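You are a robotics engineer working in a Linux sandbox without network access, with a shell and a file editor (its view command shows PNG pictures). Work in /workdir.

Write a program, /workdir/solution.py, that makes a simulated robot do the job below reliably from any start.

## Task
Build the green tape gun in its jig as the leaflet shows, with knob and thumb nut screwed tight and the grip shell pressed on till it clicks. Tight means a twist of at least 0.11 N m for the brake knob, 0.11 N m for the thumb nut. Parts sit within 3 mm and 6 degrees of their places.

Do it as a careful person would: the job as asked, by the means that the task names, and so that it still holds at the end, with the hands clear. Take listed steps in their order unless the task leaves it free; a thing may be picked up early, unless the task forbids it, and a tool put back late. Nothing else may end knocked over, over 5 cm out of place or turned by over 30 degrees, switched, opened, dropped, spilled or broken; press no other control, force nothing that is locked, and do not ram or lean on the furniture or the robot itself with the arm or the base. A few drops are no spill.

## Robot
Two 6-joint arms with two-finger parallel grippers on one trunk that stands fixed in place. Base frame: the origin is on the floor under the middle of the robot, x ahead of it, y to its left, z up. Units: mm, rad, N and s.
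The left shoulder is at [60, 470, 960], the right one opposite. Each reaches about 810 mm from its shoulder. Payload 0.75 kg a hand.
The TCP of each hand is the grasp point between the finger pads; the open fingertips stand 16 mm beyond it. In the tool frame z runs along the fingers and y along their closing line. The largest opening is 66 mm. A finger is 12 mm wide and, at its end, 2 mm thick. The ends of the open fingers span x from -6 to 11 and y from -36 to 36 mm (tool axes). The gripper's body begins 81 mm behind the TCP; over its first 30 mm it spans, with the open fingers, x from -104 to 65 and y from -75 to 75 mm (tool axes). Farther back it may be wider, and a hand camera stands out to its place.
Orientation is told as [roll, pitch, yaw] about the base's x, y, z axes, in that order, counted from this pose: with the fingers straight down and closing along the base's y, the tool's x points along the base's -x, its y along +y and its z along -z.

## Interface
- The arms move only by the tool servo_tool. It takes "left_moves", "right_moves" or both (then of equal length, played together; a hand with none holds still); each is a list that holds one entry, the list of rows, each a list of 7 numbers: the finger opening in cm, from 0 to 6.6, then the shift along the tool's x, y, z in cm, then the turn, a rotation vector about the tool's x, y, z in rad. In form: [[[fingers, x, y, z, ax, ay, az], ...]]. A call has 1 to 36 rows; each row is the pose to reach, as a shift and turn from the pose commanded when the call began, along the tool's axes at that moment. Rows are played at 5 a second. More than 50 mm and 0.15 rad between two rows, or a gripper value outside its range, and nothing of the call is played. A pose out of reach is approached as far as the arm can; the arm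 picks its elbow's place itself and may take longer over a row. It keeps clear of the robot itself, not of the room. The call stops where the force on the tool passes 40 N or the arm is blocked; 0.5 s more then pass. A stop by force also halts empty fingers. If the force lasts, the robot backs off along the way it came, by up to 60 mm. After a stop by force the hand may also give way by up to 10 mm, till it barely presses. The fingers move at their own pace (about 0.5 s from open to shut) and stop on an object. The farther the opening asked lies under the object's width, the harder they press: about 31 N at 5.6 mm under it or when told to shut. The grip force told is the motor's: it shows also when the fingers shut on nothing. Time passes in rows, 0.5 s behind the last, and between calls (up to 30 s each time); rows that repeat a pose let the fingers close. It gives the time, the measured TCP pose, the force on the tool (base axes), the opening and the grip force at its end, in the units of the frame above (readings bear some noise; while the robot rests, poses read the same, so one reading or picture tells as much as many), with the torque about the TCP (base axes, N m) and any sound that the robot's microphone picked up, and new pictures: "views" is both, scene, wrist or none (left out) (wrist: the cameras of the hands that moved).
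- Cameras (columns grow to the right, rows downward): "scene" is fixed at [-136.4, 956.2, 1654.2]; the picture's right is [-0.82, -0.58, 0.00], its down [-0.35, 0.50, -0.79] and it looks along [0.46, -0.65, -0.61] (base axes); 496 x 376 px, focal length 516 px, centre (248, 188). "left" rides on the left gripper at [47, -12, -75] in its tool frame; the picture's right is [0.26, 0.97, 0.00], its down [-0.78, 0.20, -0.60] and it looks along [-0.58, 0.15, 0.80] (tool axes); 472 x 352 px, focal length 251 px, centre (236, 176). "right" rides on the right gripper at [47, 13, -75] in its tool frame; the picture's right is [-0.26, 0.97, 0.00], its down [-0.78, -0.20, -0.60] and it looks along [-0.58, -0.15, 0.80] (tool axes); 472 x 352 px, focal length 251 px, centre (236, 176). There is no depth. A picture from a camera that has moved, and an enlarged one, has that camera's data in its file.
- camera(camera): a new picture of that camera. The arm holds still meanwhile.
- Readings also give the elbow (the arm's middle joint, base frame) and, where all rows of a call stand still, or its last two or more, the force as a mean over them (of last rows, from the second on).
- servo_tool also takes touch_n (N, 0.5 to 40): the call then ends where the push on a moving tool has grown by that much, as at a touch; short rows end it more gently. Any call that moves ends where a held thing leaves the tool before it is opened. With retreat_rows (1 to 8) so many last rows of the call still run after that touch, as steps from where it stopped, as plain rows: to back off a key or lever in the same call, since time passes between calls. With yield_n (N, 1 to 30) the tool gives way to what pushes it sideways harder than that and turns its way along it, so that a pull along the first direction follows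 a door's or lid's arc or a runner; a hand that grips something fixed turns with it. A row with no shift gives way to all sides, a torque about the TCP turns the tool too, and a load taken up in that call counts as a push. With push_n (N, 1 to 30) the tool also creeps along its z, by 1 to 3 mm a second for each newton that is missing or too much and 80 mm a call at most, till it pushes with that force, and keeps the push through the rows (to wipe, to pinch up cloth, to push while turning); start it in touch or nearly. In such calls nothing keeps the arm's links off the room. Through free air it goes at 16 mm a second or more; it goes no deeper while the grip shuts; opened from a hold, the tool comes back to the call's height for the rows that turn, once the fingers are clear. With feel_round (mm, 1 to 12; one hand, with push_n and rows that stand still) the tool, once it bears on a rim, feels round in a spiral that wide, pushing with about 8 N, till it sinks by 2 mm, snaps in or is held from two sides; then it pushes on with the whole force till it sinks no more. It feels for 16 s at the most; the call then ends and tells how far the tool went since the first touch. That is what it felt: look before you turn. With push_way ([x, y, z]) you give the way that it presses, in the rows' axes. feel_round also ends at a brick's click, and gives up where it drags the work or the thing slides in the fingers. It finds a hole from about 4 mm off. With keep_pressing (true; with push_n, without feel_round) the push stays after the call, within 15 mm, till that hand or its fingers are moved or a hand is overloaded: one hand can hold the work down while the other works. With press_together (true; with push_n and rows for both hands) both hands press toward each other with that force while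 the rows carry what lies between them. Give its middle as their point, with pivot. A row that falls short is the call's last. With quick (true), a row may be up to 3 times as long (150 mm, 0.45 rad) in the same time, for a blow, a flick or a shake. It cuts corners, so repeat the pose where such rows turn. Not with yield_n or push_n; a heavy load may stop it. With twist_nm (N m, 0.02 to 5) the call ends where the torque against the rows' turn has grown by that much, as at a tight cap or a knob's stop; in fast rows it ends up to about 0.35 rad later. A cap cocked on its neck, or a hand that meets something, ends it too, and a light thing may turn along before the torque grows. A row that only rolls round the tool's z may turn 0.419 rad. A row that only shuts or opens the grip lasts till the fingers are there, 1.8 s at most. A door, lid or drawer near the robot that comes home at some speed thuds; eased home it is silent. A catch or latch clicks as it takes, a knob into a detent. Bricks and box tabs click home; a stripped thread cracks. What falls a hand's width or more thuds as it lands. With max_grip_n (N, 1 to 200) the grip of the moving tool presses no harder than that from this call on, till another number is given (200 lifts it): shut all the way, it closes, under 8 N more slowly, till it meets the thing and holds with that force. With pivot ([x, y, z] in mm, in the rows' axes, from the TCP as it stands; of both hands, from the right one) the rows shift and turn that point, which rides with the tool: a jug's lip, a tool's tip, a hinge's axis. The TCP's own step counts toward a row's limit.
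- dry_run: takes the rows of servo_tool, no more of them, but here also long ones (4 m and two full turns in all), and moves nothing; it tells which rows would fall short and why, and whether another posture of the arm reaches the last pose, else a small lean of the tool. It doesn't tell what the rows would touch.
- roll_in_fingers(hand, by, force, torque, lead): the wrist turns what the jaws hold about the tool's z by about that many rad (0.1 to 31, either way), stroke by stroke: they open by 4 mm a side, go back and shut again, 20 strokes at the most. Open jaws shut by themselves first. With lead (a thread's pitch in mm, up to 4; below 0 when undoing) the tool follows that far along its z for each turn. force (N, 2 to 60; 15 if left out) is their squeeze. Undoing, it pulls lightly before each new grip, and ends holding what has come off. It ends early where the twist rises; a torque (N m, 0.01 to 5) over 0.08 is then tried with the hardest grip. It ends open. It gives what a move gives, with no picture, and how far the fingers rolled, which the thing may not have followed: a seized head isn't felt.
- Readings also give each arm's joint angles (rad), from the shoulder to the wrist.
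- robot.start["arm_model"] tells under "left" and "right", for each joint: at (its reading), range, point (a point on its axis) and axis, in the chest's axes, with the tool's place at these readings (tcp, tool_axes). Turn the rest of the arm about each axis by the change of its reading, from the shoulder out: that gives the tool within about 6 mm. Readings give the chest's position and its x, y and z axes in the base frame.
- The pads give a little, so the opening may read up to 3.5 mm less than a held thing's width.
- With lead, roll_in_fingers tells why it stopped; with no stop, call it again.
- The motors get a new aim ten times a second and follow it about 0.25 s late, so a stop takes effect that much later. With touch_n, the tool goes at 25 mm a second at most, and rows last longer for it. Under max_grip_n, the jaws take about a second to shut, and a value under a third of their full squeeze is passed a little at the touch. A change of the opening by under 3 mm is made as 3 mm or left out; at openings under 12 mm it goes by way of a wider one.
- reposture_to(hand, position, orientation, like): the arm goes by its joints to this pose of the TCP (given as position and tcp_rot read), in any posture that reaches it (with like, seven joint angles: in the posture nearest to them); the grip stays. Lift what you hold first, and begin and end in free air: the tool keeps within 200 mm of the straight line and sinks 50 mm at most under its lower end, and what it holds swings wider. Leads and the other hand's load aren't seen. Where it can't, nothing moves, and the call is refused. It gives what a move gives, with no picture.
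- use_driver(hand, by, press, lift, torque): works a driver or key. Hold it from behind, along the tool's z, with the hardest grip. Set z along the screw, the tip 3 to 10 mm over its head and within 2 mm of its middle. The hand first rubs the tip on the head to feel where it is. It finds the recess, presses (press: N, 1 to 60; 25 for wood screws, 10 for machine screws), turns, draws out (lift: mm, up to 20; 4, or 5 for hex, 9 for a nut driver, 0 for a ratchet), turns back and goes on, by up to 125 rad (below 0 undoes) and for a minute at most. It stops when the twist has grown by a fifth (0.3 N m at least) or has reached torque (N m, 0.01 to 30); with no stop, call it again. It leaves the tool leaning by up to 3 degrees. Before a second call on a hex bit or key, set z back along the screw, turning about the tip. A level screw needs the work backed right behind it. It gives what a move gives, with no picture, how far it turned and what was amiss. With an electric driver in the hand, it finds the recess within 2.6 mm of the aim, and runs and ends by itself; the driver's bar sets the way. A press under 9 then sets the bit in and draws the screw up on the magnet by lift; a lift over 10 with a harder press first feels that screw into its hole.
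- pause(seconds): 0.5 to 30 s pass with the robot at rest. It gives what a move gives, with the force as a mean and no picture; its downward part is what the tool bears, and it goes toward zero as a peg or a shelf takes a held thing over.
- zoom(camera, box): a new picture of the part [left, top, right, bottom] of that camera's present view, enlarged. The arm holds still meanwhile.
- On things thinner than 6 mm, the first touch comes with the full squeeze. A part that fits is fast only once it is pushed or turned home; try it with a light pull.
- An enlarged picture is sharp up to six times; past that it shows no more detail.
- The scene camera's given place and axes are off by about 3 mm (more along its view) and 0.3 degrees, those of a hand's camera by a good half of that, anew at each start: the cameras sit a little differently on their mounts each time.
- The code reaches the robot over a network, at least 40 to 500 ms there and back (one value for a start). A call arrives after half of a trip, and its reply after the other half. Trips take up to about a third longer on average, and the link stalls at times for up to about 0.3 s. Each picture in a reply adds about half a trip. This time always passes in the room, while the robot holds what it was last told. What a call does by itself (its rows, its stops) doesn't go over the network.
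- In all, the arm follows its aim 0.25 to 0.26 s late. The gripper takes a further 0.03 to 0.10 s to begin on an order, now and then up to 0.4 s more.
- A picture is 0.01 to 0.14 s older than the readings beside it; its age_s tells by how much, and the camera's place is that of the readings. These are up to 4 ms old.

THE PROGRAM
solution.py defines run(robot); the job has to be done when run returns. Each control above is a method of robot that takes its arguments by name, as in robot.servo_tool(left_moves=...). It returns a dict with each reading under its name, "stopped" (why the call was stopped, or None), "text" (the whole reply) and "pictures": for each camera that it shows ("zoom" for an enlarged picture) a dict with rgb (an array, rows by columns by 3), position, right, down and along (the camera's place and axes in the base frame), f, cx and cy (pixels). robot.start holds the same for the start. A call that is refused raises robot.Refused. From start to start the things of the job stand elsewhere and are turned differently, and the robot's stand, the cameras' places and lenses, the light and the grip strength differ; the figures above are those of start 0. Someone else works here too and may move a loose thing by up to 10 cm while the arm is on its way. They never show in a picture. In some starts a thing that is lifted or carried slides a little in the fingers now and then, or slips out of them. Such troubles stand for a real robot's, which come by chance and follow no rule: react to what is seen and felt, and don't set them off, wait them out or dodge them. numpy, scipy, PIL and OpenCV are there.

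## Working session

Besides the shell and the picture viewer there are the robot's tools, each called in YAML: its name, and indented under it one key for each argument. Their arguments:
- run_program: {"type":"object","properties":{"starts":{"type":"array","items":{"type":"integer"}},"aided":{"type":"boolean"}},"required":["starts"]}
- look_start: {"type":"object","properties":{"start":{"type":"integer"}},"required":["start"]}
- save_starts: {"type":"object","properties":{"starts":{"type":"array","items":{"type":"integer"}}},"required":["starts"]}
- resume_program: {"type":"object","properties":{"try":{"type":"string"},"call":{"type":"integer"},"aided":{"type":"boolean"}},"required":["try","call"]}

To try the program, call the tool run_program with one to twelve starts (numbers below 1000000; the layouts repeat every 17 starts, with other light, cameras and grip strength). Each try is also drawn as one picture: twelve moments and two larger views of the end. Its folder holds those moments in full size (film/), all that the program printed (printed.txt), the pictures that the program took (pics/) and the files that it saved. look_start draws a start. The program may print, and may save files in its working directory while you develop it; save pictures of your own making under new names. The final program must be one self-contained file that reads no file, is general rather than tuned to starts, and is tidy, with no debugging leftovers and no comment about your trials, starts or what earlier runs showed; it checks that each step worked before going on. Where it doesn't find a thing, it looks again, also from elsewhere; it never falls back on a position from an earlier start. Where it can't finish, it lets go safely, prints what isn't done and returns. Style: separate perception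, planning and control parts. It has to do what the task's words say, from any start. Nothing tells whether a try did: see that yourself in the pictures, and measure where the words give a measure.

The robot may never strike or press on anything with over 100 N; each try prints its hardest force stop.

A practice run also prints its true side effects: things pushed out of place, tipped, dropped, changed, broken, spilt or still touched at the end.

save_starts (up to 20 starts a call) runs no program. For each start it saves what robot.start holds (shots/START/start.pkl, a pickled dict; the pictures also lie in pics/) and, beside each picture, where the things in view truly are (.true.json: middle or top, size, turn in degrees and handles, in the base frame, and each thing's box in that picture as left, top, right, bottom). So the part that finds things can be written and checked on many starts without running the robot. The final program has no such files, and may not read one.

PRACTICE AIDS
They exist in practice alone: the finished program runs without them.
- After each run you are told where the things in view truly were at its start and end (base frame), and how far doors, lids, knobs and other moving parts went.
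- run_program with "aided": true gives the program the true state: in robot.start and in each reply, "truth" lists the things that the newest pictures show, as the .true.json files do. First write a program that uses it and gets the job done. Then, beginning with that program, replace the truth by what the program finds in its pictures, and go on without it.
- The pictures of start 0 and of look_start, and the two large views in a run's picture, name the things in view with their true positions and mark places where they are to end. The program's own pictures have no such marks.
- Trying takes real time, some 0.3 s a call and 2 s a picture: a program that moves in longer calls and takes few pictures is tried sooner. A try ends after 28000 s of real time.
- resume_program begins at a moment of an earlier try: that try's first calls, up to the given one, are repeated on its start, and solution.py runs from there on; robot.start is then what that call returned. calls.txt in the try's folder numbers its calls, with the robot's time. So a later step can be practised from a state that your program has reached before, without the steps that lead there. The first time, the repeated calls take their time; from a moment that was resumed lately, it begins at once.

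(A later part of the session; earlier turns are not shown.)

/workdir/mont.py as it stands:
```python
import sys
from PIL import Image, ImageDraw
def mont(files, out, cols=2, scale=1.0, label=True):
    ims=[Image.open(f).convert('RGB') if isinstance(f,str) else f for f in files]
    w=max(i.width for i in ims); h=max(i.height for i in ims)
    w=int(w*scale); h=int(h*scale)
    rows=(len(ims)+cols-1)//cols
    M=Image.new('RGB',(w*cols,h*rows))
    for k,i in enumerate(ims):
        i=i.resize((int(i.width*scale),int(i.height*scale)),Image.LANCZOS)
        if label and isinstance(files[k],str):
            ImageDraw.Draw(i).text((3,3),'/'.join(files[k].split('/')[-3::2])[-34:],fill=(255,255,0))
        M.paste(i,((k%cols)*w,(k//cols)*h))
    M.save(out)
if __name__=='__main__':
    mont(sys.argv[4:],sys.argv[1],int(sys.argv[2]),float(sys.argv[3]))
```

run_program:
  starts: [148,149,150,151,152,153]
  aided: false

```text
start 148: the program ran to its end; ended at 1476 s after 660 calls; force stops 0; side effects: none; picture: runs/046_start148/film.png
truly, at the start (base frame, mm): felt washer middle [480.0, 125.0, 765.0], turned -90.0 degrees; tape hub middle [453.0, 269.0, 784.0], turned 127.0 degrees; red tape roll middle [603.0, 311.0, 776.0], turned 96.0 degrees; rubber roller middle [653.0, -273.0, 780.0], turned -28.0 degrees; guide roller middle [540.0, -273.0, 780.0], turned -180.0 degrees; cheek plate middle [580.0, -305.0, 765.0], turned -90.0 degrees; brake knob middle [631.0, 139.0, 762.0], turned 10.0 degrees; thumb nut middle [410.0, 154.0, 752.0], turned -91.0 degrees; grip shell middle [664.0, -384.0, 761.0], turned -177.0 degrees; tape gun board middle [555.0, -50.0, 757.0], turned -90.0 degrees; tape gun frame middle [564.0, -61.0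, 793.0], turned -90.0 degrees
truly, at the end (base frame, mm): tape hub middle [600.0, 24.0, 791.0], turned -169.0 degrees; red tape roll middle [600.0, 24.0, 788.0], turned 13.0 degrees; rubber roller middle [522.0, -26.0, 783.0], turned 56.0 degrees; guide roller middle [539.0, -56.0, 783.0], turned -105.0 degrees; tape wiper middle [497.0, 22.0, 783.0], turned -62.0 degrees; cheek plate middle [522.0, -26.0, 812.0], turned -62.0 degrees; brake knob middle [600.0, 24.0, 830.0], turned 13.0 degrees; thumb nut middle [522.0, -26.0, 822.0], turned -35.0 degrees; grip shell middle [596.0, -124.0, 790.0], turned -90.0 degrees
truly, parts that move: clear tape end turns from 0 (shut) to 140 (open) degrees: 0 at the start, 0 to 0 on the way, 0 at the end; orange gun brake knob turns from 0 (shut) to 180 (open) degrees: 0 at the start, 0 to 0 on the way, 0 at the end; orange gun hub turns from 0 (shut) to 360 (open) degrees: -0 at the start, -0 to -0 on the way, -0 at the end; orange gun tape guide turns from 0 (shut) to 38 (open) degrees: -0.2 at the start, -0.2 to -0.2 on the way, -0.2 at the end; first clear tape length turns from 0 (shut) to 140 (open) degrees: -0 at the start, -0 to -0 on the way, -0 at the end; second clear tape length turns from 0 (shut) to 140 (open) degrees: 0 at the start, 0 to 0 on the way, 0 at the end; orange gun roller turns from 0 (shut) to 360 (open) degrees: -0 at the start, -0 to -0 on the way, -0 at the end
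The tape gun is built.

start 149: the program ran to its end; ended at 1625 s after 701 calls; force stops 0; side effects: none; picture: runs/046_start149/film.png
truly, at the start (base frame, mm): felt washer middle [480.0, 125.0, 765.0], turned -90.0 degrees; tape hub middle [447.0, 314.0, 782.0], turned -28.0 degrees; red tape roll middle [631.0, 260.0, 778.0], turned -19.0 degrees; rubber roller middle [495.0, -210.0, 780.0], turned -90.0 degrees; guide roller middle [582.0, -208.0, 780.0], turned -103.0 degrees; tape wiper middle [544.0, -306.0, 763.0], turned -128.0 degrees; cheek plate middle [581.0, -306.0, 767.0], turned -90.0 degrees; brake knob middle [616.0, 111.0, 762.0], turned 1.0 degrees; thumb nut middle [442.0, -63.0, 760.0], turned -104.0 degrees; grip shell middle [666.0, -374.0, 761.0], turned -110.0 degrees; tape gun board middle [555.0, -50.0, 757.0], turned -90.0 degrees; tape gun frame middle [564.0, -61.0, 793.0], turned -90.0 degrees
truly, at the end (base frame, mm): tape hub middle [600.0, 25.0, 791.0], turned -146.0 degrees; red tape roll middle [601.0, 25.0, 788.0], turned -72.0 degrees; rubber roller middle [523.0, -26.0, 783.0], turned -76.0 degrees; guide roller middle [539.0, -57.0, 783.0], turned -99.0 degrees; tape wiper middle [497.0, 21.0, 783.0], turned -62.0 degrees; cheek plate middle [523.0, -26.0, 812.0], turned -61.0 degrees; brake knob middle [600.0, 25.0, 830.0], turned 31.0 degrees; thumb nut middle [522.0, -26.0, 822.0], turned -166.0 degrees; grip shell middle [597.0, -123.0, 790.0], turned -90.0 degrees
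truly, parts that move: orange gun brake knob turns from 0 (shut) to 180 (open) degrees: 0 at the start, 0 to 0 on the way, 0 at the end; orange gun hub turns from 0 (shut) to 360 (open) degrees: -0 at the start, -0 to -0 on the way, -0 at the end; orange gun tape guide turns from 0 (shut) to 38 (open) degrees: -0.2 at the start, -0.2 to -0.2 on the way, -0.2 at the end; first clear tape length turns from 0 (shut) to 140 (open) degrees: -0 at the start, -0 to -0 on the way, -0 at the end; orange gun roller turns from 0 (shut) to 360 (open) degrees: -0 at the start, -0 to -0 on the way, -0 at the end
The tape gun is built.

start 150: the program ran to its end; ended at 1794 s after 785 calls; force stops 0; side effects: none; picture: runs/046_start150/film.png
truly, at the start (base frame, mm): felt washer middle [480.0, 225.0, 765.0], turned -90.0 degrees; tape hub middle [408.0, 96.0, 781.0], turned -155.0 degrees; red tape roll middle [526.0, 396.0, 778.0], turned -57.0 degrees; rubber roller middle [495.0, -110.0, 780.0], turned -90.0 degrees; guide roller middle [535.0, -166.0, 780.0], turned 20.0 degrees; tape wiper middle [577.0, -321.0, 765.0], turned 11.0 degrees; cheek plate middle [580.0, -205.0, 765.0], turned -90.0 degrees; brake knob middle [661.0, 213.0, 762.0], turned -138.0 degrees; thumb nut middle [465.0, -297.0, 760.0], turned 81.0 degrees; grip shell middle [700.0, -288.0, 755.0], turned -102.0 degrees; tape gun frame middle [564.0, 39.0, 793.0], turned -90.0 degrees; tape gun board middle [555.0, 50.0, 757.0], turned -90.0 degrees
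truly, at the end (base frame, mm): tape hub middle [600.0, 124.0, 791.0], turned -39.0 degrees; red tape roll middle [600.0, 124.0, 788.0], turned -113.0 degrees; rubber roller middle [521.0, 75.0, 783.0], turned -104.0 degrees; tape wiper middle [497.0, 123.0, 783.0], turned -63.0 degrees; cheek plate middle [521.0, 75.0, 812.0], turned -63.0 degrees; brake knob middle [600.0, 124.0, 830.0], turned -128.0 degrees; thumb nut middle [521.0, 75.0, 822.0], turned 88.0 degrees; grip shell middle [594.0, -24.0, 790.0], turned -91.0 degrees
truly, parts that move: orange gun brake knob turns from 0 (shut) to 180 (open) degrees: 0 at the start, 0 to 0 on the way, 0 at the end; orange gun hub turns from 0 (shut) to 360 (open) degrees: -0 at the start, -0 to -0 on the way, -0 at the end; first clear tape length turns from 0 (shut) to 140 (open) degrees: -0 at the start, -0 to -0 on the way, -0 at the end; second clear tape length turns from 0 (shut) to 140 (open) degrees: 0 at the start, 0 to 0 on the way, 0 at the end; orange gun tape guide turns from 0 (shut) to 38 (open) degrees: -0.2 at the start, -0.2 to -0.2 on the way, -0.2 at the end; orange gun roller turns from 0 (shut) to 360 (open) degrees: -0 at the start, -0 to -0 on the way, -0 at the end
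shell: not where it was
shell: the other hand could not take it over
The tape gun is built.

start 151: the program ran to its end; ended at 1594 s after 699 calls; force stops 0; side effects: none; picture: runs/046_start151/film.png
truly, at the start (base frame, mm): felt washer middle [480.0, 125.0, 765.0], turned -90.0 degrees; tape hub middle [457.0, 223.0, 784.0], turned 73.0 degrees; red tape roll middle [624.0, 318.0, 775.0], turned -28.0 degrees; rubber roller middle [508.0, -225.0, 780.0], turned -107.0 degrees; guide roller middle [710.0, -186.0, 761.0], turned 36.0 degrees; tape wiper middle [490.0, -350.0, 779.0], turned 0.0 degrees; cheek plate middle [580.0, -305.0, 765.0], turned -90.0 degrees; brake knob middle [610.0, 128.0, 762.0], turned -14.0 degrees; thumb nut middle [387.0, -30.0, 746.0], turned -1.0 degrees; grip shell middle [667.0, -283.0, 761.0], turned -109.0 degrees; tape gun board middle [555.0, -50.0, 757.0], turned -90.0 degrees; tape gun frame middle [564.0, -61.0, 793.0], turned -90.0 degrees
truly, at the end (base frame, mm): tape hub middle [601.0, 23.0, 791.0], turned 137.0 degrees; red tape roll middle [601.0, 23.0, 788.0], turned -102.0 degrees; rubber roller middle [523.0, -26.0, 783.0], turned -106.0 degrees; guide roller middle [538.0, -57.0, 783.0], turned 108.0 degrees; tape wiper middle [498.0, 22.0, 783.0], turned -63.0 degrees; cheek plate middle [522.0, -26.0, 812.0], turned -63.0 degrees; brake knob middle [601.0, 23.0, 830.0], turned -3.0 degrees; thumb nut middle [522.0, -26.0, 822.0], turned -40.0 degrees; grip shell middle [595.0, -125.0, 790.0], turned -90.0 degrees
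truly, parts that move: clear tape end turns from 0 (shut) to 140 (open) degrees: 0 at the start, 0 to 0 on the way, 0 at the end; orange gun brake knob turns from 0 (shut) to 180 (open) degrees: 0 at the start, 0 to 0 on the way, 0 at the end; orange gun hub turns from 0 (shut) to 360 (open) degrees: -0 at the start, -0 to -0 on the way, -0 at the end; orange gun tape guide turns from 0 (shut) to 38 (open) degrees: -0.2 at the start, -0.2 to -0.2 on the way, -0.2 at the end; first clear tape length turns from 0 (shut) to 140 (open) degrees: -0 at the start, -0 to -0 on the way, -0 at the end; second clear tape length turns from 0 (shut) to 140 (open) degrees: 0 at the start, 0 to 0 on the way, 0 at the end; orange gun roller turns from 0 (shut) to 360 (open) degrees: -0 at the start, -0 to -0 on the way, -0 at the end
The tape gun is built.

start 152: the program ran to its end; ended at 1825 s after 723 calls; force stops 0; side effects: none; picture: runs/046_start152/film.png
truly, at the start (base frame, mm): felt washer middle [480.0, 125.0, 765.0], turned -90.0 degrees; tape hub middle [381.0, 138.0, 770.0], turned 125.0 degrees; red tape roll middle [705.0, 262.0, 774.0], turned 41.0 degrees; rubber roller middle [678.0, -136.0, 780.0], turned 99.0 degrees; guide roller middle [539.0, -202.0, 780.0], turned 103.0 degrees; tape wiper middle [602.0, -400.0, 759.0], turned 32.0 degrees; cheek plate middle [580.0, -305.0, 765.0], turned -90.0 degrees; brake knob middle [676.0, 101.0, 762.0], turned 63.0 degrees; thumb nut middle [380.0, -116.0, 746.0], turned -171.0 degrees; grip shell middle [503.0, -408.0, 760.0], turned -127.0 degrees; tape gun board middle [555.0, -50.0, 757.0], turned -90.0 degrees; tape gun frame middle [564.0, -61.0, 793.0], turned -90.0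 degrees
truly, at the end (base frame, mm): tape hub middle [600.0, 24.0, 791.0], turned -160.0 degrees; red tape roll middle [600.0, 24.0, 788.0], turned 36.0 degrees; rubber roller middle [523.0, -27.0, 783.0], turned 76.0 degrees; guide roller middle [539.0, -57.0, 783.0], turned 86.0 degrees; tape wiper middle [497.0, 21.0, 783.0], turned -63.0 degrees; cheek plate middle [522.0, -27.0, 812.0], turned -61.0 degrees; brake knob middle [600.0, 24.0, 830.0], turned 48.0 degrees; thumb nut middle [522.0, -27.0, 822.0], turned 123.0 degrees; grip shell middle [597.0, -124.0, 790.0], turned -89.0 degrees
truly, parts that move: first clear tape length turns from 0 (shut) to 140 (open) degrees: -0 at the start, -0 to -0 on the way, -0 at the end; orange gun brake knob turns from 0 (shut) to 180 (open) degrees: 0 at the start, 0 to 0 on the way, 0 at the end; orange gun hub turns from 0 (shut) to 360 (open) degrees: -0 at the start, -0 to -0 on the way, -0 at the end; orange gun tape guide turns from 0 (shut) to 38 (open) degrees: -0.2 at the start, -0.2 to -0.2 on the way, -0.2 at the end; second clear tape length turns from 0 (shut) to 140 (open) degrees: 0 at the start, 0 to 0 on the way, 0 at the end; orange gun roller turns from 0 (shut) to 360 (open) degrees: -0 at the start, -0 to -0 on the way, -0 at the end; third clear tape length turns from 0 (shut) to 140 (open) degrees: 0 at the start, 0 to 0 on the way, 0 at the end
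The tape gun is built.

start 153: the program ran to its end; ended at 1540 s after 727 calls; force stops 0; side effects: none; picture: runs/046_start153/film.png
truly, at the start (base frame, mm): felt washer middle [430.0, 275.0, 765.0], turned -90.0 degrees; tape hub middle [415.0, 429.0, 784.0], turned 93.0 degrees; red tape roll middle [557.0, 386.0, 778.0], turned -114.0 degrees; rubber roller middle [445.0, -60.0, 780.0], turned -90.0 degrees; guide roller middle [662.0, -123.0, 747.0], turned -94.0 degrees; tape wiper middle [574.0, -175.0, 762.0], turned -103.0 degrees; cheek plate middle [530.0, -155.0, 765.0], turned -91.0 degrees; brake knob middle [545.0, 266.0, 762.0], turned -7.0 degrees; thumb nut middle [448.0, -240.0, 760.0], turned -6.0 degrees; grip shell middle [603.0, -263.0, 759.0], turned -112.0 degrees; tape gun frame middle [514.0, 89.0, 793.0], turned -90.0 degrees; tape gun board middle [505.0, 100.0, 757.0], turned -90.0 degrees; orange tape gun middle [802.0, -267.0, 782.0], turned 5.0 degrees
truly, at the end (base frame, mm): tape hub middle [550.0, 175.0, 791.0], turned 36.0 degrees; red tape roll middle [550.0, 175.0, 788.0], turned -121.0 degrees; rubber roller middle [472.0, 126.0, 783.0], turned -105.0 degrees; guide roller middle [488.0, 95.0, 783.0], turned -61.0 degrees; tape wiper middle [447.0, 173.0, 783.0], turned -63.0 degrees; cheek plate middle [472.0, 126.0, 812.0], turned -63.0 degrees; brake knob middle [550.0, 175.0, 830.0], turned 19.0 degrees; thumb nut middle [472.0, 126.0, 822.0], turned -83.0 degrees; grip shell middle [545.0, 27.0, 790.0], turned -91.0 degrees
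truly, parts that move: orange gun brake knob turns from 0 (shut) to 180 (open) degrees: 0 at the start, 0 to 0 on the way, 0 at the end; orange gun hub turns from 0 (shut) to 360 (open) degrees: -0 at the start, -0 to -0 on the way, -0 at the end; orange gun tape guide turns from 0 (shut) to 38 (open) degrees: -0.2 at the start, -0.2 to -0.2 on the way, -0.2 at the end; orange gun roller turns from 0 (shut) to 360 (open) degrees: -0 at the start, -0 to -0 on the way, -0 at the end; first clear tape length turns from 0 (shut) to 140 (open) degrees: -0 at the start, -0 to -0 on the way, -0 at the end; second clear tape length turns from 0 (shut) to 140 (open) degrees: 0 at the start, 0 to 0 on the way, 0 at the end
The tape gun is built.
```

```bash
cd /workdir && md5sum solution.py dev/final_v2.py && cd runs/046_start150/pics && F=$(ls | grep png | grep -v zoom | sort -n | tail -40 | awk 'NR%4==0'); python3 /workdir/mont.py /tmp/m.png 4 0.75 $F $(ls ../film/*.png | sort | tail -2); ls ../film
```

```text
2d1c0a480d112b7ef3c4364d944e8cf4  solution.py
2d1c0a480d112b7ef3c4364d944e8cf4  dev/final_v2.py
00_0s.png
01_39s.png
02_122s.png
03_172s.png
04_279s.png
05_405s.png
06_645s.png
07_887s.png
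08_1099s.png
09_1298s.png
10_1598s.png
11_1794s.png
```

View /tmp/m.png

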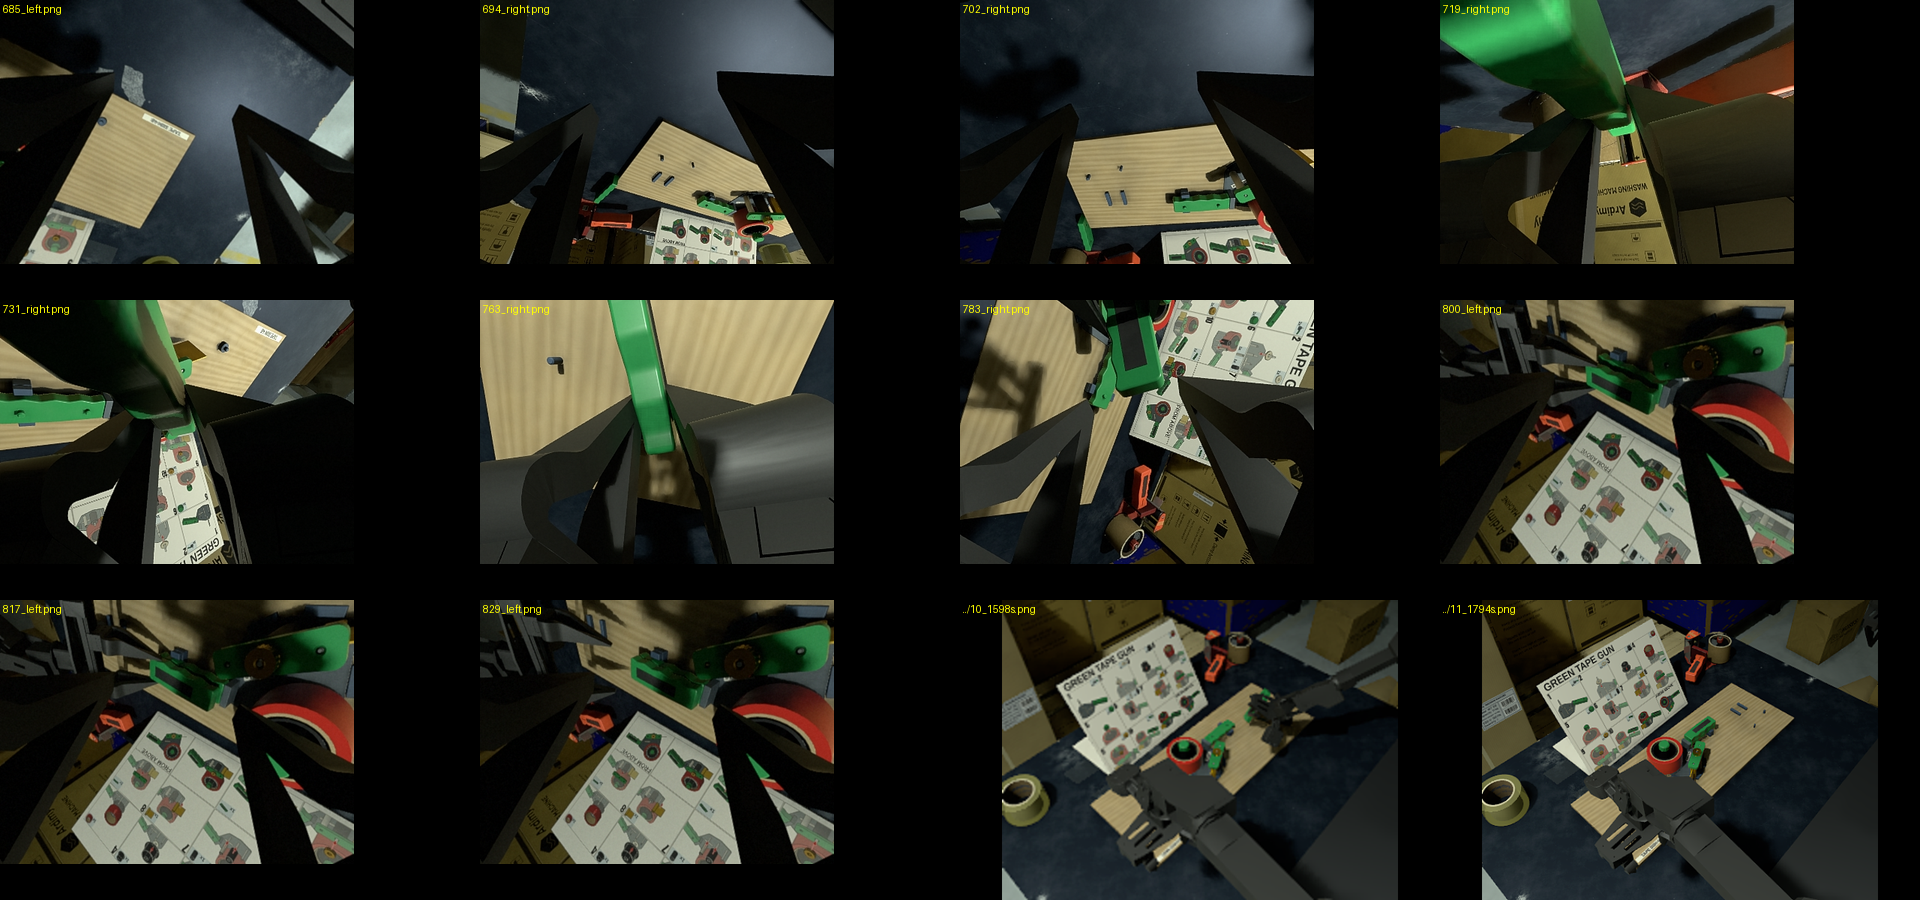

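```bash
cd /workdir && md5sum solution.py dev/final_v2.py && wc -l solution.py && ls
```

```text
2d1c0a480d112b7ef3c4364d944e8cf4  solution.py
2d1c0a480d112b7ef3c4364d944e8cf4  dev/final_v2.py
2950 solution.py
__pycache__
build.py
dev
kin0.py
mont.py
odd.py
pics
runs
shots
solution.py
src
start0
sv
sv_found
tmp
tr.sh
```

run_program:
  starts: [154,155,156,157,158]

```text
start 154: the program ran to its end; ended at 13452 s after 2738 calls; force stops 0; side effects: none; picture: runs/047_start154/film.png
truly, at the start (base frame, mm): felt washer middle [480.0, 125.0, 765.0], turned -90.0 degrees; tape hub middle [379.0, 100.0, 770.0], turned -76.0 degrees; red tape roll middle [692.0, 273.0, 774.0], turned -171.0 degrees; rubber roller middle [492.0, -235.0, 780.0], turned -96.0 degrees; guide roller middle [557.0, -212.0, 780.0], turned -115.0 degrees; tape wiper middle [528.0, -381.0, 759.0], turned -111.0 degrees; cheek plate middle [580.0, -305.0, 765.0], turned -90.0 degrees; brake knob middle [575.0, 109.0, 762.0], turned -15.0 degrees; thumb nut middle [393.0, -13.0, 746.0], turned -29.0 degrees; grip shell middle [692.0, -360.0, 759.0], turned 102.0 degrees; tape gun frame middle [564.0, -61.0, 793.0], turned -90.0 degrees; tape gun board middle [555.0, -50.0, 757.0], turned -90.0 degrees
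truly, at the end (base frame, mm): tape hub middle [609.0, 34.0, 791.0], turned -127.0 degrees; red tape roll middle [609.0, 34.0, 788.0], turned 165.0 degrees; rubber roller middle [531.0, -15.0, 783.0], turned 20.0 degrees; guide roller middle [547.0, -46.0, 783.0], turned -85.0 degrees; tape wiper middle [506.0, 32.0, 783.0], turned -62.0 degrees; cheek plate middle [531.0, -15.0, 812.0], turned -62.0 degrees; brake knob middle [609.0, 34.0, 830.0], turned 57.0 degrees; thumb nut middle [530.0, -16.0, 822.0], turned 137.0 degrees; grip shell middle [709.0, -360.0, 747.0], turned 90.0 degrees
truly, parts that move: orange gun brake knob turns from 0 (shut) to 180 (open) degrees: 0 at the start, 0 to 0 on the way, 0 at the end; orange gun hub turns from 0 (shut) to 360 (open) degrees: -0 at the start, -0 to -0 on the way, -0 at the end; orange gun tape guide turns from 0 (shut) to 38 (open) degrees: -0.2 at the start, -0.2 to -0.2 on the way, -0.2 at the end; first clear tape length turns from 0 (shut) to 140 (open) degrees: -0 at the start, -0 to -0 on the way, -0 at the end; second clear tape length turns from 0 (shut) to 140 (open) degrees: 0 at the start, 0 to 0 on the way, 0 at the end
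nut: it does not come tight
nut: it does not come tight
nut: it does not come tight
nut: it does not come tight
nut: it does not come tight
nut: it does not come tight
nut: it does not come tight
nut: it does not come tight
nut: it does not come tight
nut: it does not come tight
nut: it does not come tight
nut: it does not come tight
nut: it does not come tight
nut: it does not come tight
nut: it does not come tight
nut: it does not come tight
nut: it does not come tight
nut: it does not come tight
nut: it does not come tight
nut: it does not come tight
nut: it does not come tight
nut: it does not come tight
nut: it does not come tight
nut: the fingers missed it
nut: it does not come tight
nut: it does not come tight
nut: it does not come tight
nut: it does not come tight
Not done: nut, shell

start 155: the program ran to its end; ended at 1756 s after 663 calls; force stops 0; side effects: none; picture: runs/047_start155/film.png
truly, at the start (base frame, mm): felt washer middle [430.0, 175.0, 765.0], turned -90.0 degrees; tape hub middle [337.0, 214.0, 778.0], turned 95.0 degrees; red tape roll middle [587.0, 321.0, 778.0], turned 81.0 degrees; rubber roller middle [487.0, -164.0, 780.0], turned -117.0 degrees; guide roller middle [442.0, -192.0, 780.0], turned -17.0 degrees; tape wiper middle [533.0, -386.0, 745.0], turned -5.0 degrees; cheek plate middle [530.0, -255.0, 765.0], turned -90.0 degrees; brake knob middle [590.0, 225.0, 762.0], turned -121.0 degrees; thumb nut middle [399.0, 14.0, 760.0], turned 11.0 degrees; grip shell middle [600.0, -255.0, 761.0], turned -90.0 degrees; tape gun frame middle [514.0, -11.0, 793.0], turned -90.0 degrees; tape gun board middle [505.0, 0.0, 757.0], turned -90.0 degrees
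truly, at the end (base frame, mm): tape hub middle [550.0, 74.0, 791.0], turned -144.0 degrees; red tape roll middle [550.0, 74.0, 788.0], turned 61.0 degrees; tape wiper middle [448.0, 72.0, 783.0], turned -63.0 degrees; cheek plate middle [472.0, 25.0, 812.0], turned -63.0 degrees; brake knob middle [551.0, 74.0, 830.0], turned -148.0 degrees; thumb nut middle [472.0, 25.0, 822.0], turned -33.0 degrees; grip shell middle [545.0, -74.0, 790.0], turned -91.0 degrees; orange gun brake knob middle [721.0, -464.0, 823.0], turned to 0.0 degrees (shut 0.0, open 180.0)
truly, parts that move: orange gun brake knob turns from 0 (shut) to 180 (open) degrees: 0 at the start, 0 to 0 on the way, 0 at the end; orange gun hub turns from 0 (shut) to 360 (open) degrees: -0 at the start, -0 to -0 on the way, -0 at the end; orange gun tape guide turns from 0 (shut) to 38 (open) degrees: -0.2 at the start, -0.2 to -0.2 on the way, -0.2 at the end; orange gun roller turns from 0 (shut) to 360 (open) degrees: -0 at the start, -0 to -0 on the way, -0 at the end; first clear tape length turns from 0 (shut) to 140 (open) degrees: -0 at the start, -0 to -0 on the way, -0 at the end; second clear tape length turns from 0 (shut) to 140 (open) degrees: 0 at the start, 0 to 0 on the way, 0 at the end
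knob: it did not go onto its post
The tape gun is built.

start 156: the program ran to its end; ended at 1523 s after 667 calls; force stops 0; side effects: none; picture: runs/047_start156/film.png
truly, at the start (base frame, mm): felt washer middle [430.0, 175.0, 765.0], turned -90.0 degrees; tape hub middle [413.0, 371.0, 780.0], turned 37.0 degrees; red tape roll middle [582.0, 359.0, 776.0], turned 92.0 degrees; rubber roller middle [547.0, -170.0, 780.0], turned 154.0 degrees; guide roller middle [445.0, -225.0, 780.0], turned -90.0 degrees; tape wiper middle [479.0, -355.0, 757.0], turned -37.0 degrees; cheek plate middle [530.0, -255.0, 765.0], turned -90.0 degrees; brake knob middle [578.0, 163.0, 762.0], turned 23.0 degrees; thumb nut middle [388.0, 37.0, 760.0], turned 159.0 degrees; grip shell middle [614.0, -294.0, 761.0], turned -61.0 degrees; tape gun board middle [505.0, 0.0, 757.0], turned -90.0 degrees; tape gun frame middle [514.0, -11.0, 793.0], turned -90.0 degrees; tape gun leaflet middle [765.0, 82.0, 873.0], turned -88.0 degrees
truly, at the end (base frame, mm): tape hub middle [550.0, 75.0, 791.0], turned -97.0 degrees; red tape roll middle [550.0, 75.0, 788.0], turned 22.0 degrees; rubber roller middle [472.0, 25.0, 783.0], turned -179.0 degrees; guide roller middle [488.0, -6.0, 783.0], turned -146.0 degrees; tape wiper middle [447.0, 73.0, 783.0], turned -63.0 degrees; cheek plate middle [472.0, 25.0, 812.0], turned -62.0 degrees; brake knob middle [550.0, 75.0, 830.0], turned 35.0 degrees; thumb nut middle [472.0, 25.0, 822.0], turned 138.0 degrees; grip shell middle [545.0, -73.0, 790.0], turned -91.0 degrees
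truly, parts that move: orange gun brake knob turns from 0 (shut) to 180 (open) degrees: 0 at the start, 0 to 0 on the way, 0 at the end; orange gun hub turns from 0 (shut) to 360 (open) degrees: -0 at the start, -0 to -0 on the way, -0 at the end; orange gun tape guide turns from 0 (shut) to 38 (open) degrees: -0.2 at the start, -0.2 to -0.2 on the way, -0.2 at the end; orange gun roller turns from 0 (shut) to 360 (open) degrees: -0 at the start, -0 to -0 on the way, -0 at the end
The tape gun is built.

start 157: the program ran to its end; ended at 1716 s after 734 calls; force stops 0; side effects: none; picture: runs/047_start157/film.png
truly, at the start (base frame, mm): felt washer middle [480.0, 125.0, 765.0], turned -90.0 degrees; tape hub middle [480.0, 227.0, 784.0], turned 44.0 degrees; red tape roll middle [648.0, 324.0, 774.0], turned 70.0 degrees; rubber roller middle [526.0, -216.0, 780.0], turned 28.0 degrees; guide roller middle [495.0, -275.0, 780.0], turned -90.0 degrees; tape wiper middle [581.0, -407.0, 756.0], turned 176.0 degrees; cheek plate middle [580.0, -305.0, 765.0], turned -90.0 degrees; brake knob middle [675.0, -151.0, 762.0], turned -77.0 degrees; thumb nut middle [440.0, -15.0, 760.0], turned 50.0 degrees; grip shell middle [670.0, -336.0, 761.0], turned -34.0 degrees; tape gun board middle [555.0, -50.0, 757.0], turned -90.0 degrees; tape gun frame middle [564.0, -61.0, 793.0], turned -90.0 degrees
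truly, at the end (base frame, mm): tape hub middle [600.0, 25.0, 791.0], turned 114.0 degrees; red tape roll middle [599.0, 25.0, 788.0], turned -2.0 degrees; rubber roller middle [523.0, -26.0, 783.0], turned 27.0 degrees; guide roller middle [539.0, -57.0, 783.0], turned -125.0 degrees; tape wiper middle [497.0, 21.0, 783.0], turned -62.0 degrees; cheek plate middle [522.0, -26.0, 812.0], turned -62.0 degrees; brake knob middle [600.0, 24.0, 830.0], turned -89.0 degrees; thumb nut middle [522.0, -26.0, 822.0], turned 22.0 degrees; grip shell middle [597.0, -124.0, 790.0], turned -90.0 degrees
truly, parts that move: orange gun brake knob turns from 0 (shut) to 180 (open) degrees: 0 at the start, 0 to 0 on the way, 0 at the end; orange gun hub turns from 0 (shut) to 360 (open) degrees: -0 at the start, -0 to -0 on the way, -0 at the end; orange gun tape guide turns from 0 (shut) to 38 (open) degrees: -0.2 at the start, -0.2 to -0.2 on the way, -0.2 at the end; first clear tape length turns from 0 (shut) to 140 (open) degrees: -0 at the start, -0 to -0 on the way, -0 at the end; second clear tape length turns from 0 (shut) to 140 (open) degrees: 0 at the start, 0 to 0 on the way, 0 at the end; orange gun roller turns from 0 (shut) to 360 (open) degrees: -0 at the start, -0 to -0 on the way, -0 at the end
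The tape gun is built.

start 158: the program ran to its end; ended at 1649 s after 738 calls; force stops 0; side effects: none; picture: runs/047_start158/film.png
truly, at the start (base frame, mm): felt washer middle [430.0, 225.0, 765.0], turned -90.0 degrees; tape hub middle [362.0, 389.0, 782.0], turned -152.0 degrees; red tape roll middle [622.0, 387.0, 775.0], turned 175.0 degrees; rubber roller middle [631.0, -113.0, 780.0], turned 163.0 degrees; guide roller middle [519.0, -111.0, 780.0], turned -34.0 degrees; tape wiper middle [563.0, -313.0, 765.0], turned -24.0 degrees; cheek plate middle [530.0, -205.0, 765.0], turned -90.0 degrees; brake knob middle [619.0, 234.0, 762.0], turned 17.0 degrees; thumb nut middle [340.0, 189.0, 746.0], turned -112.0 degrees; grip shell middle [646.0, -242.0, 757.0], turned -84.0 degrees; tape gun frame middle [514.0, 39.0, 793.0], turned -90.0 degrees; tape gun board middle [505.0, 50.0, 757.0], turned -90.0 degrees
truly, at the end (base frame, mm): tape hub middle [552.0, 123.0, 791.0], turned 32.0 degrees; red tape roll middle [552.0, 123.0, 788.0], turned 131.0 degrees; cheek plate middle [473.0, 74.0, 812.0], turned -63.0 degrees; brake knob middle [551.0, 123.0, 830.0], turned -10.0 degrees; grip shell middle [545.0, -25.0, 790.0], turned -91.0 degrees
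truly, parts that move: clear tape end turns from 0 (shut) to 140 (open) degrees: 0 at the start, 0 to 0 on the way, 0 at the end; first clear tape length turns from 0 (shut) to 140 (open) degrees: 0 at the start, 0 to 0 on the way, 0 at the end; orange gun brake knob turns from 0 (shut) to 180 (open) degrees: 0 at the start, 0 to 0 on the way, 0 at the end; orange gun hub turns from 0 (shut) to 360 (open) degrees: -0 at the start, -0 to -0 on the way, -0 at the end; orange gun tape guide turns from 0 (shut) to 38 (open) degrees: -0.2 at the start, -0.2 to -0.2 on the way, -0.2 at the end; orange gun roller turns from 0 (shut) to 360 (open) degrees: -0 at the start, -0 to -0 on the way, -0 at the end; second clear tape length turns from 0 (shut) to 140 (open) degrees: 0 at the start, 0 to 0 on the way, 0 at the end
shell: not where it was
The tape gun is built.
```

```bash
cd /workdir && ls runs | tail -8 && ls runs/047_start154 && wc -l runs/047_start154/calls.txt && ls runs/047_start154/pics | wc -l && ls src && wc -l src/*.py
```

```text
046_start151
046_start152
046_start153
047_start154
047_start155
047_start156
047_start157
047_start158
calls.txt
film
film.png
pics
printed.txt
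solution.py
2738 runs/047_start154/calls.txt
688
00_header.py
10_geometry.py
20_shapes.py
25_models.py
30_fit.py
35_search.py
37_measure.py
40_calibration.py
45_scene.py
50_planning.py
60_control.py
80_job.py
    19 src/00_header.py
   174 src/10_geometry.py
   159 src/20_shapes.py
   148 src/25_models.py
   353 src/30_fit.py
   311 src/35_search.py
   120 src/37_measure.py
   106 src/40_calibration.py
   171 src/45_scene.py
   603 src/50_planning.py
   212 src/60_control.py
   585 src/80_job.py
  2961 total
```

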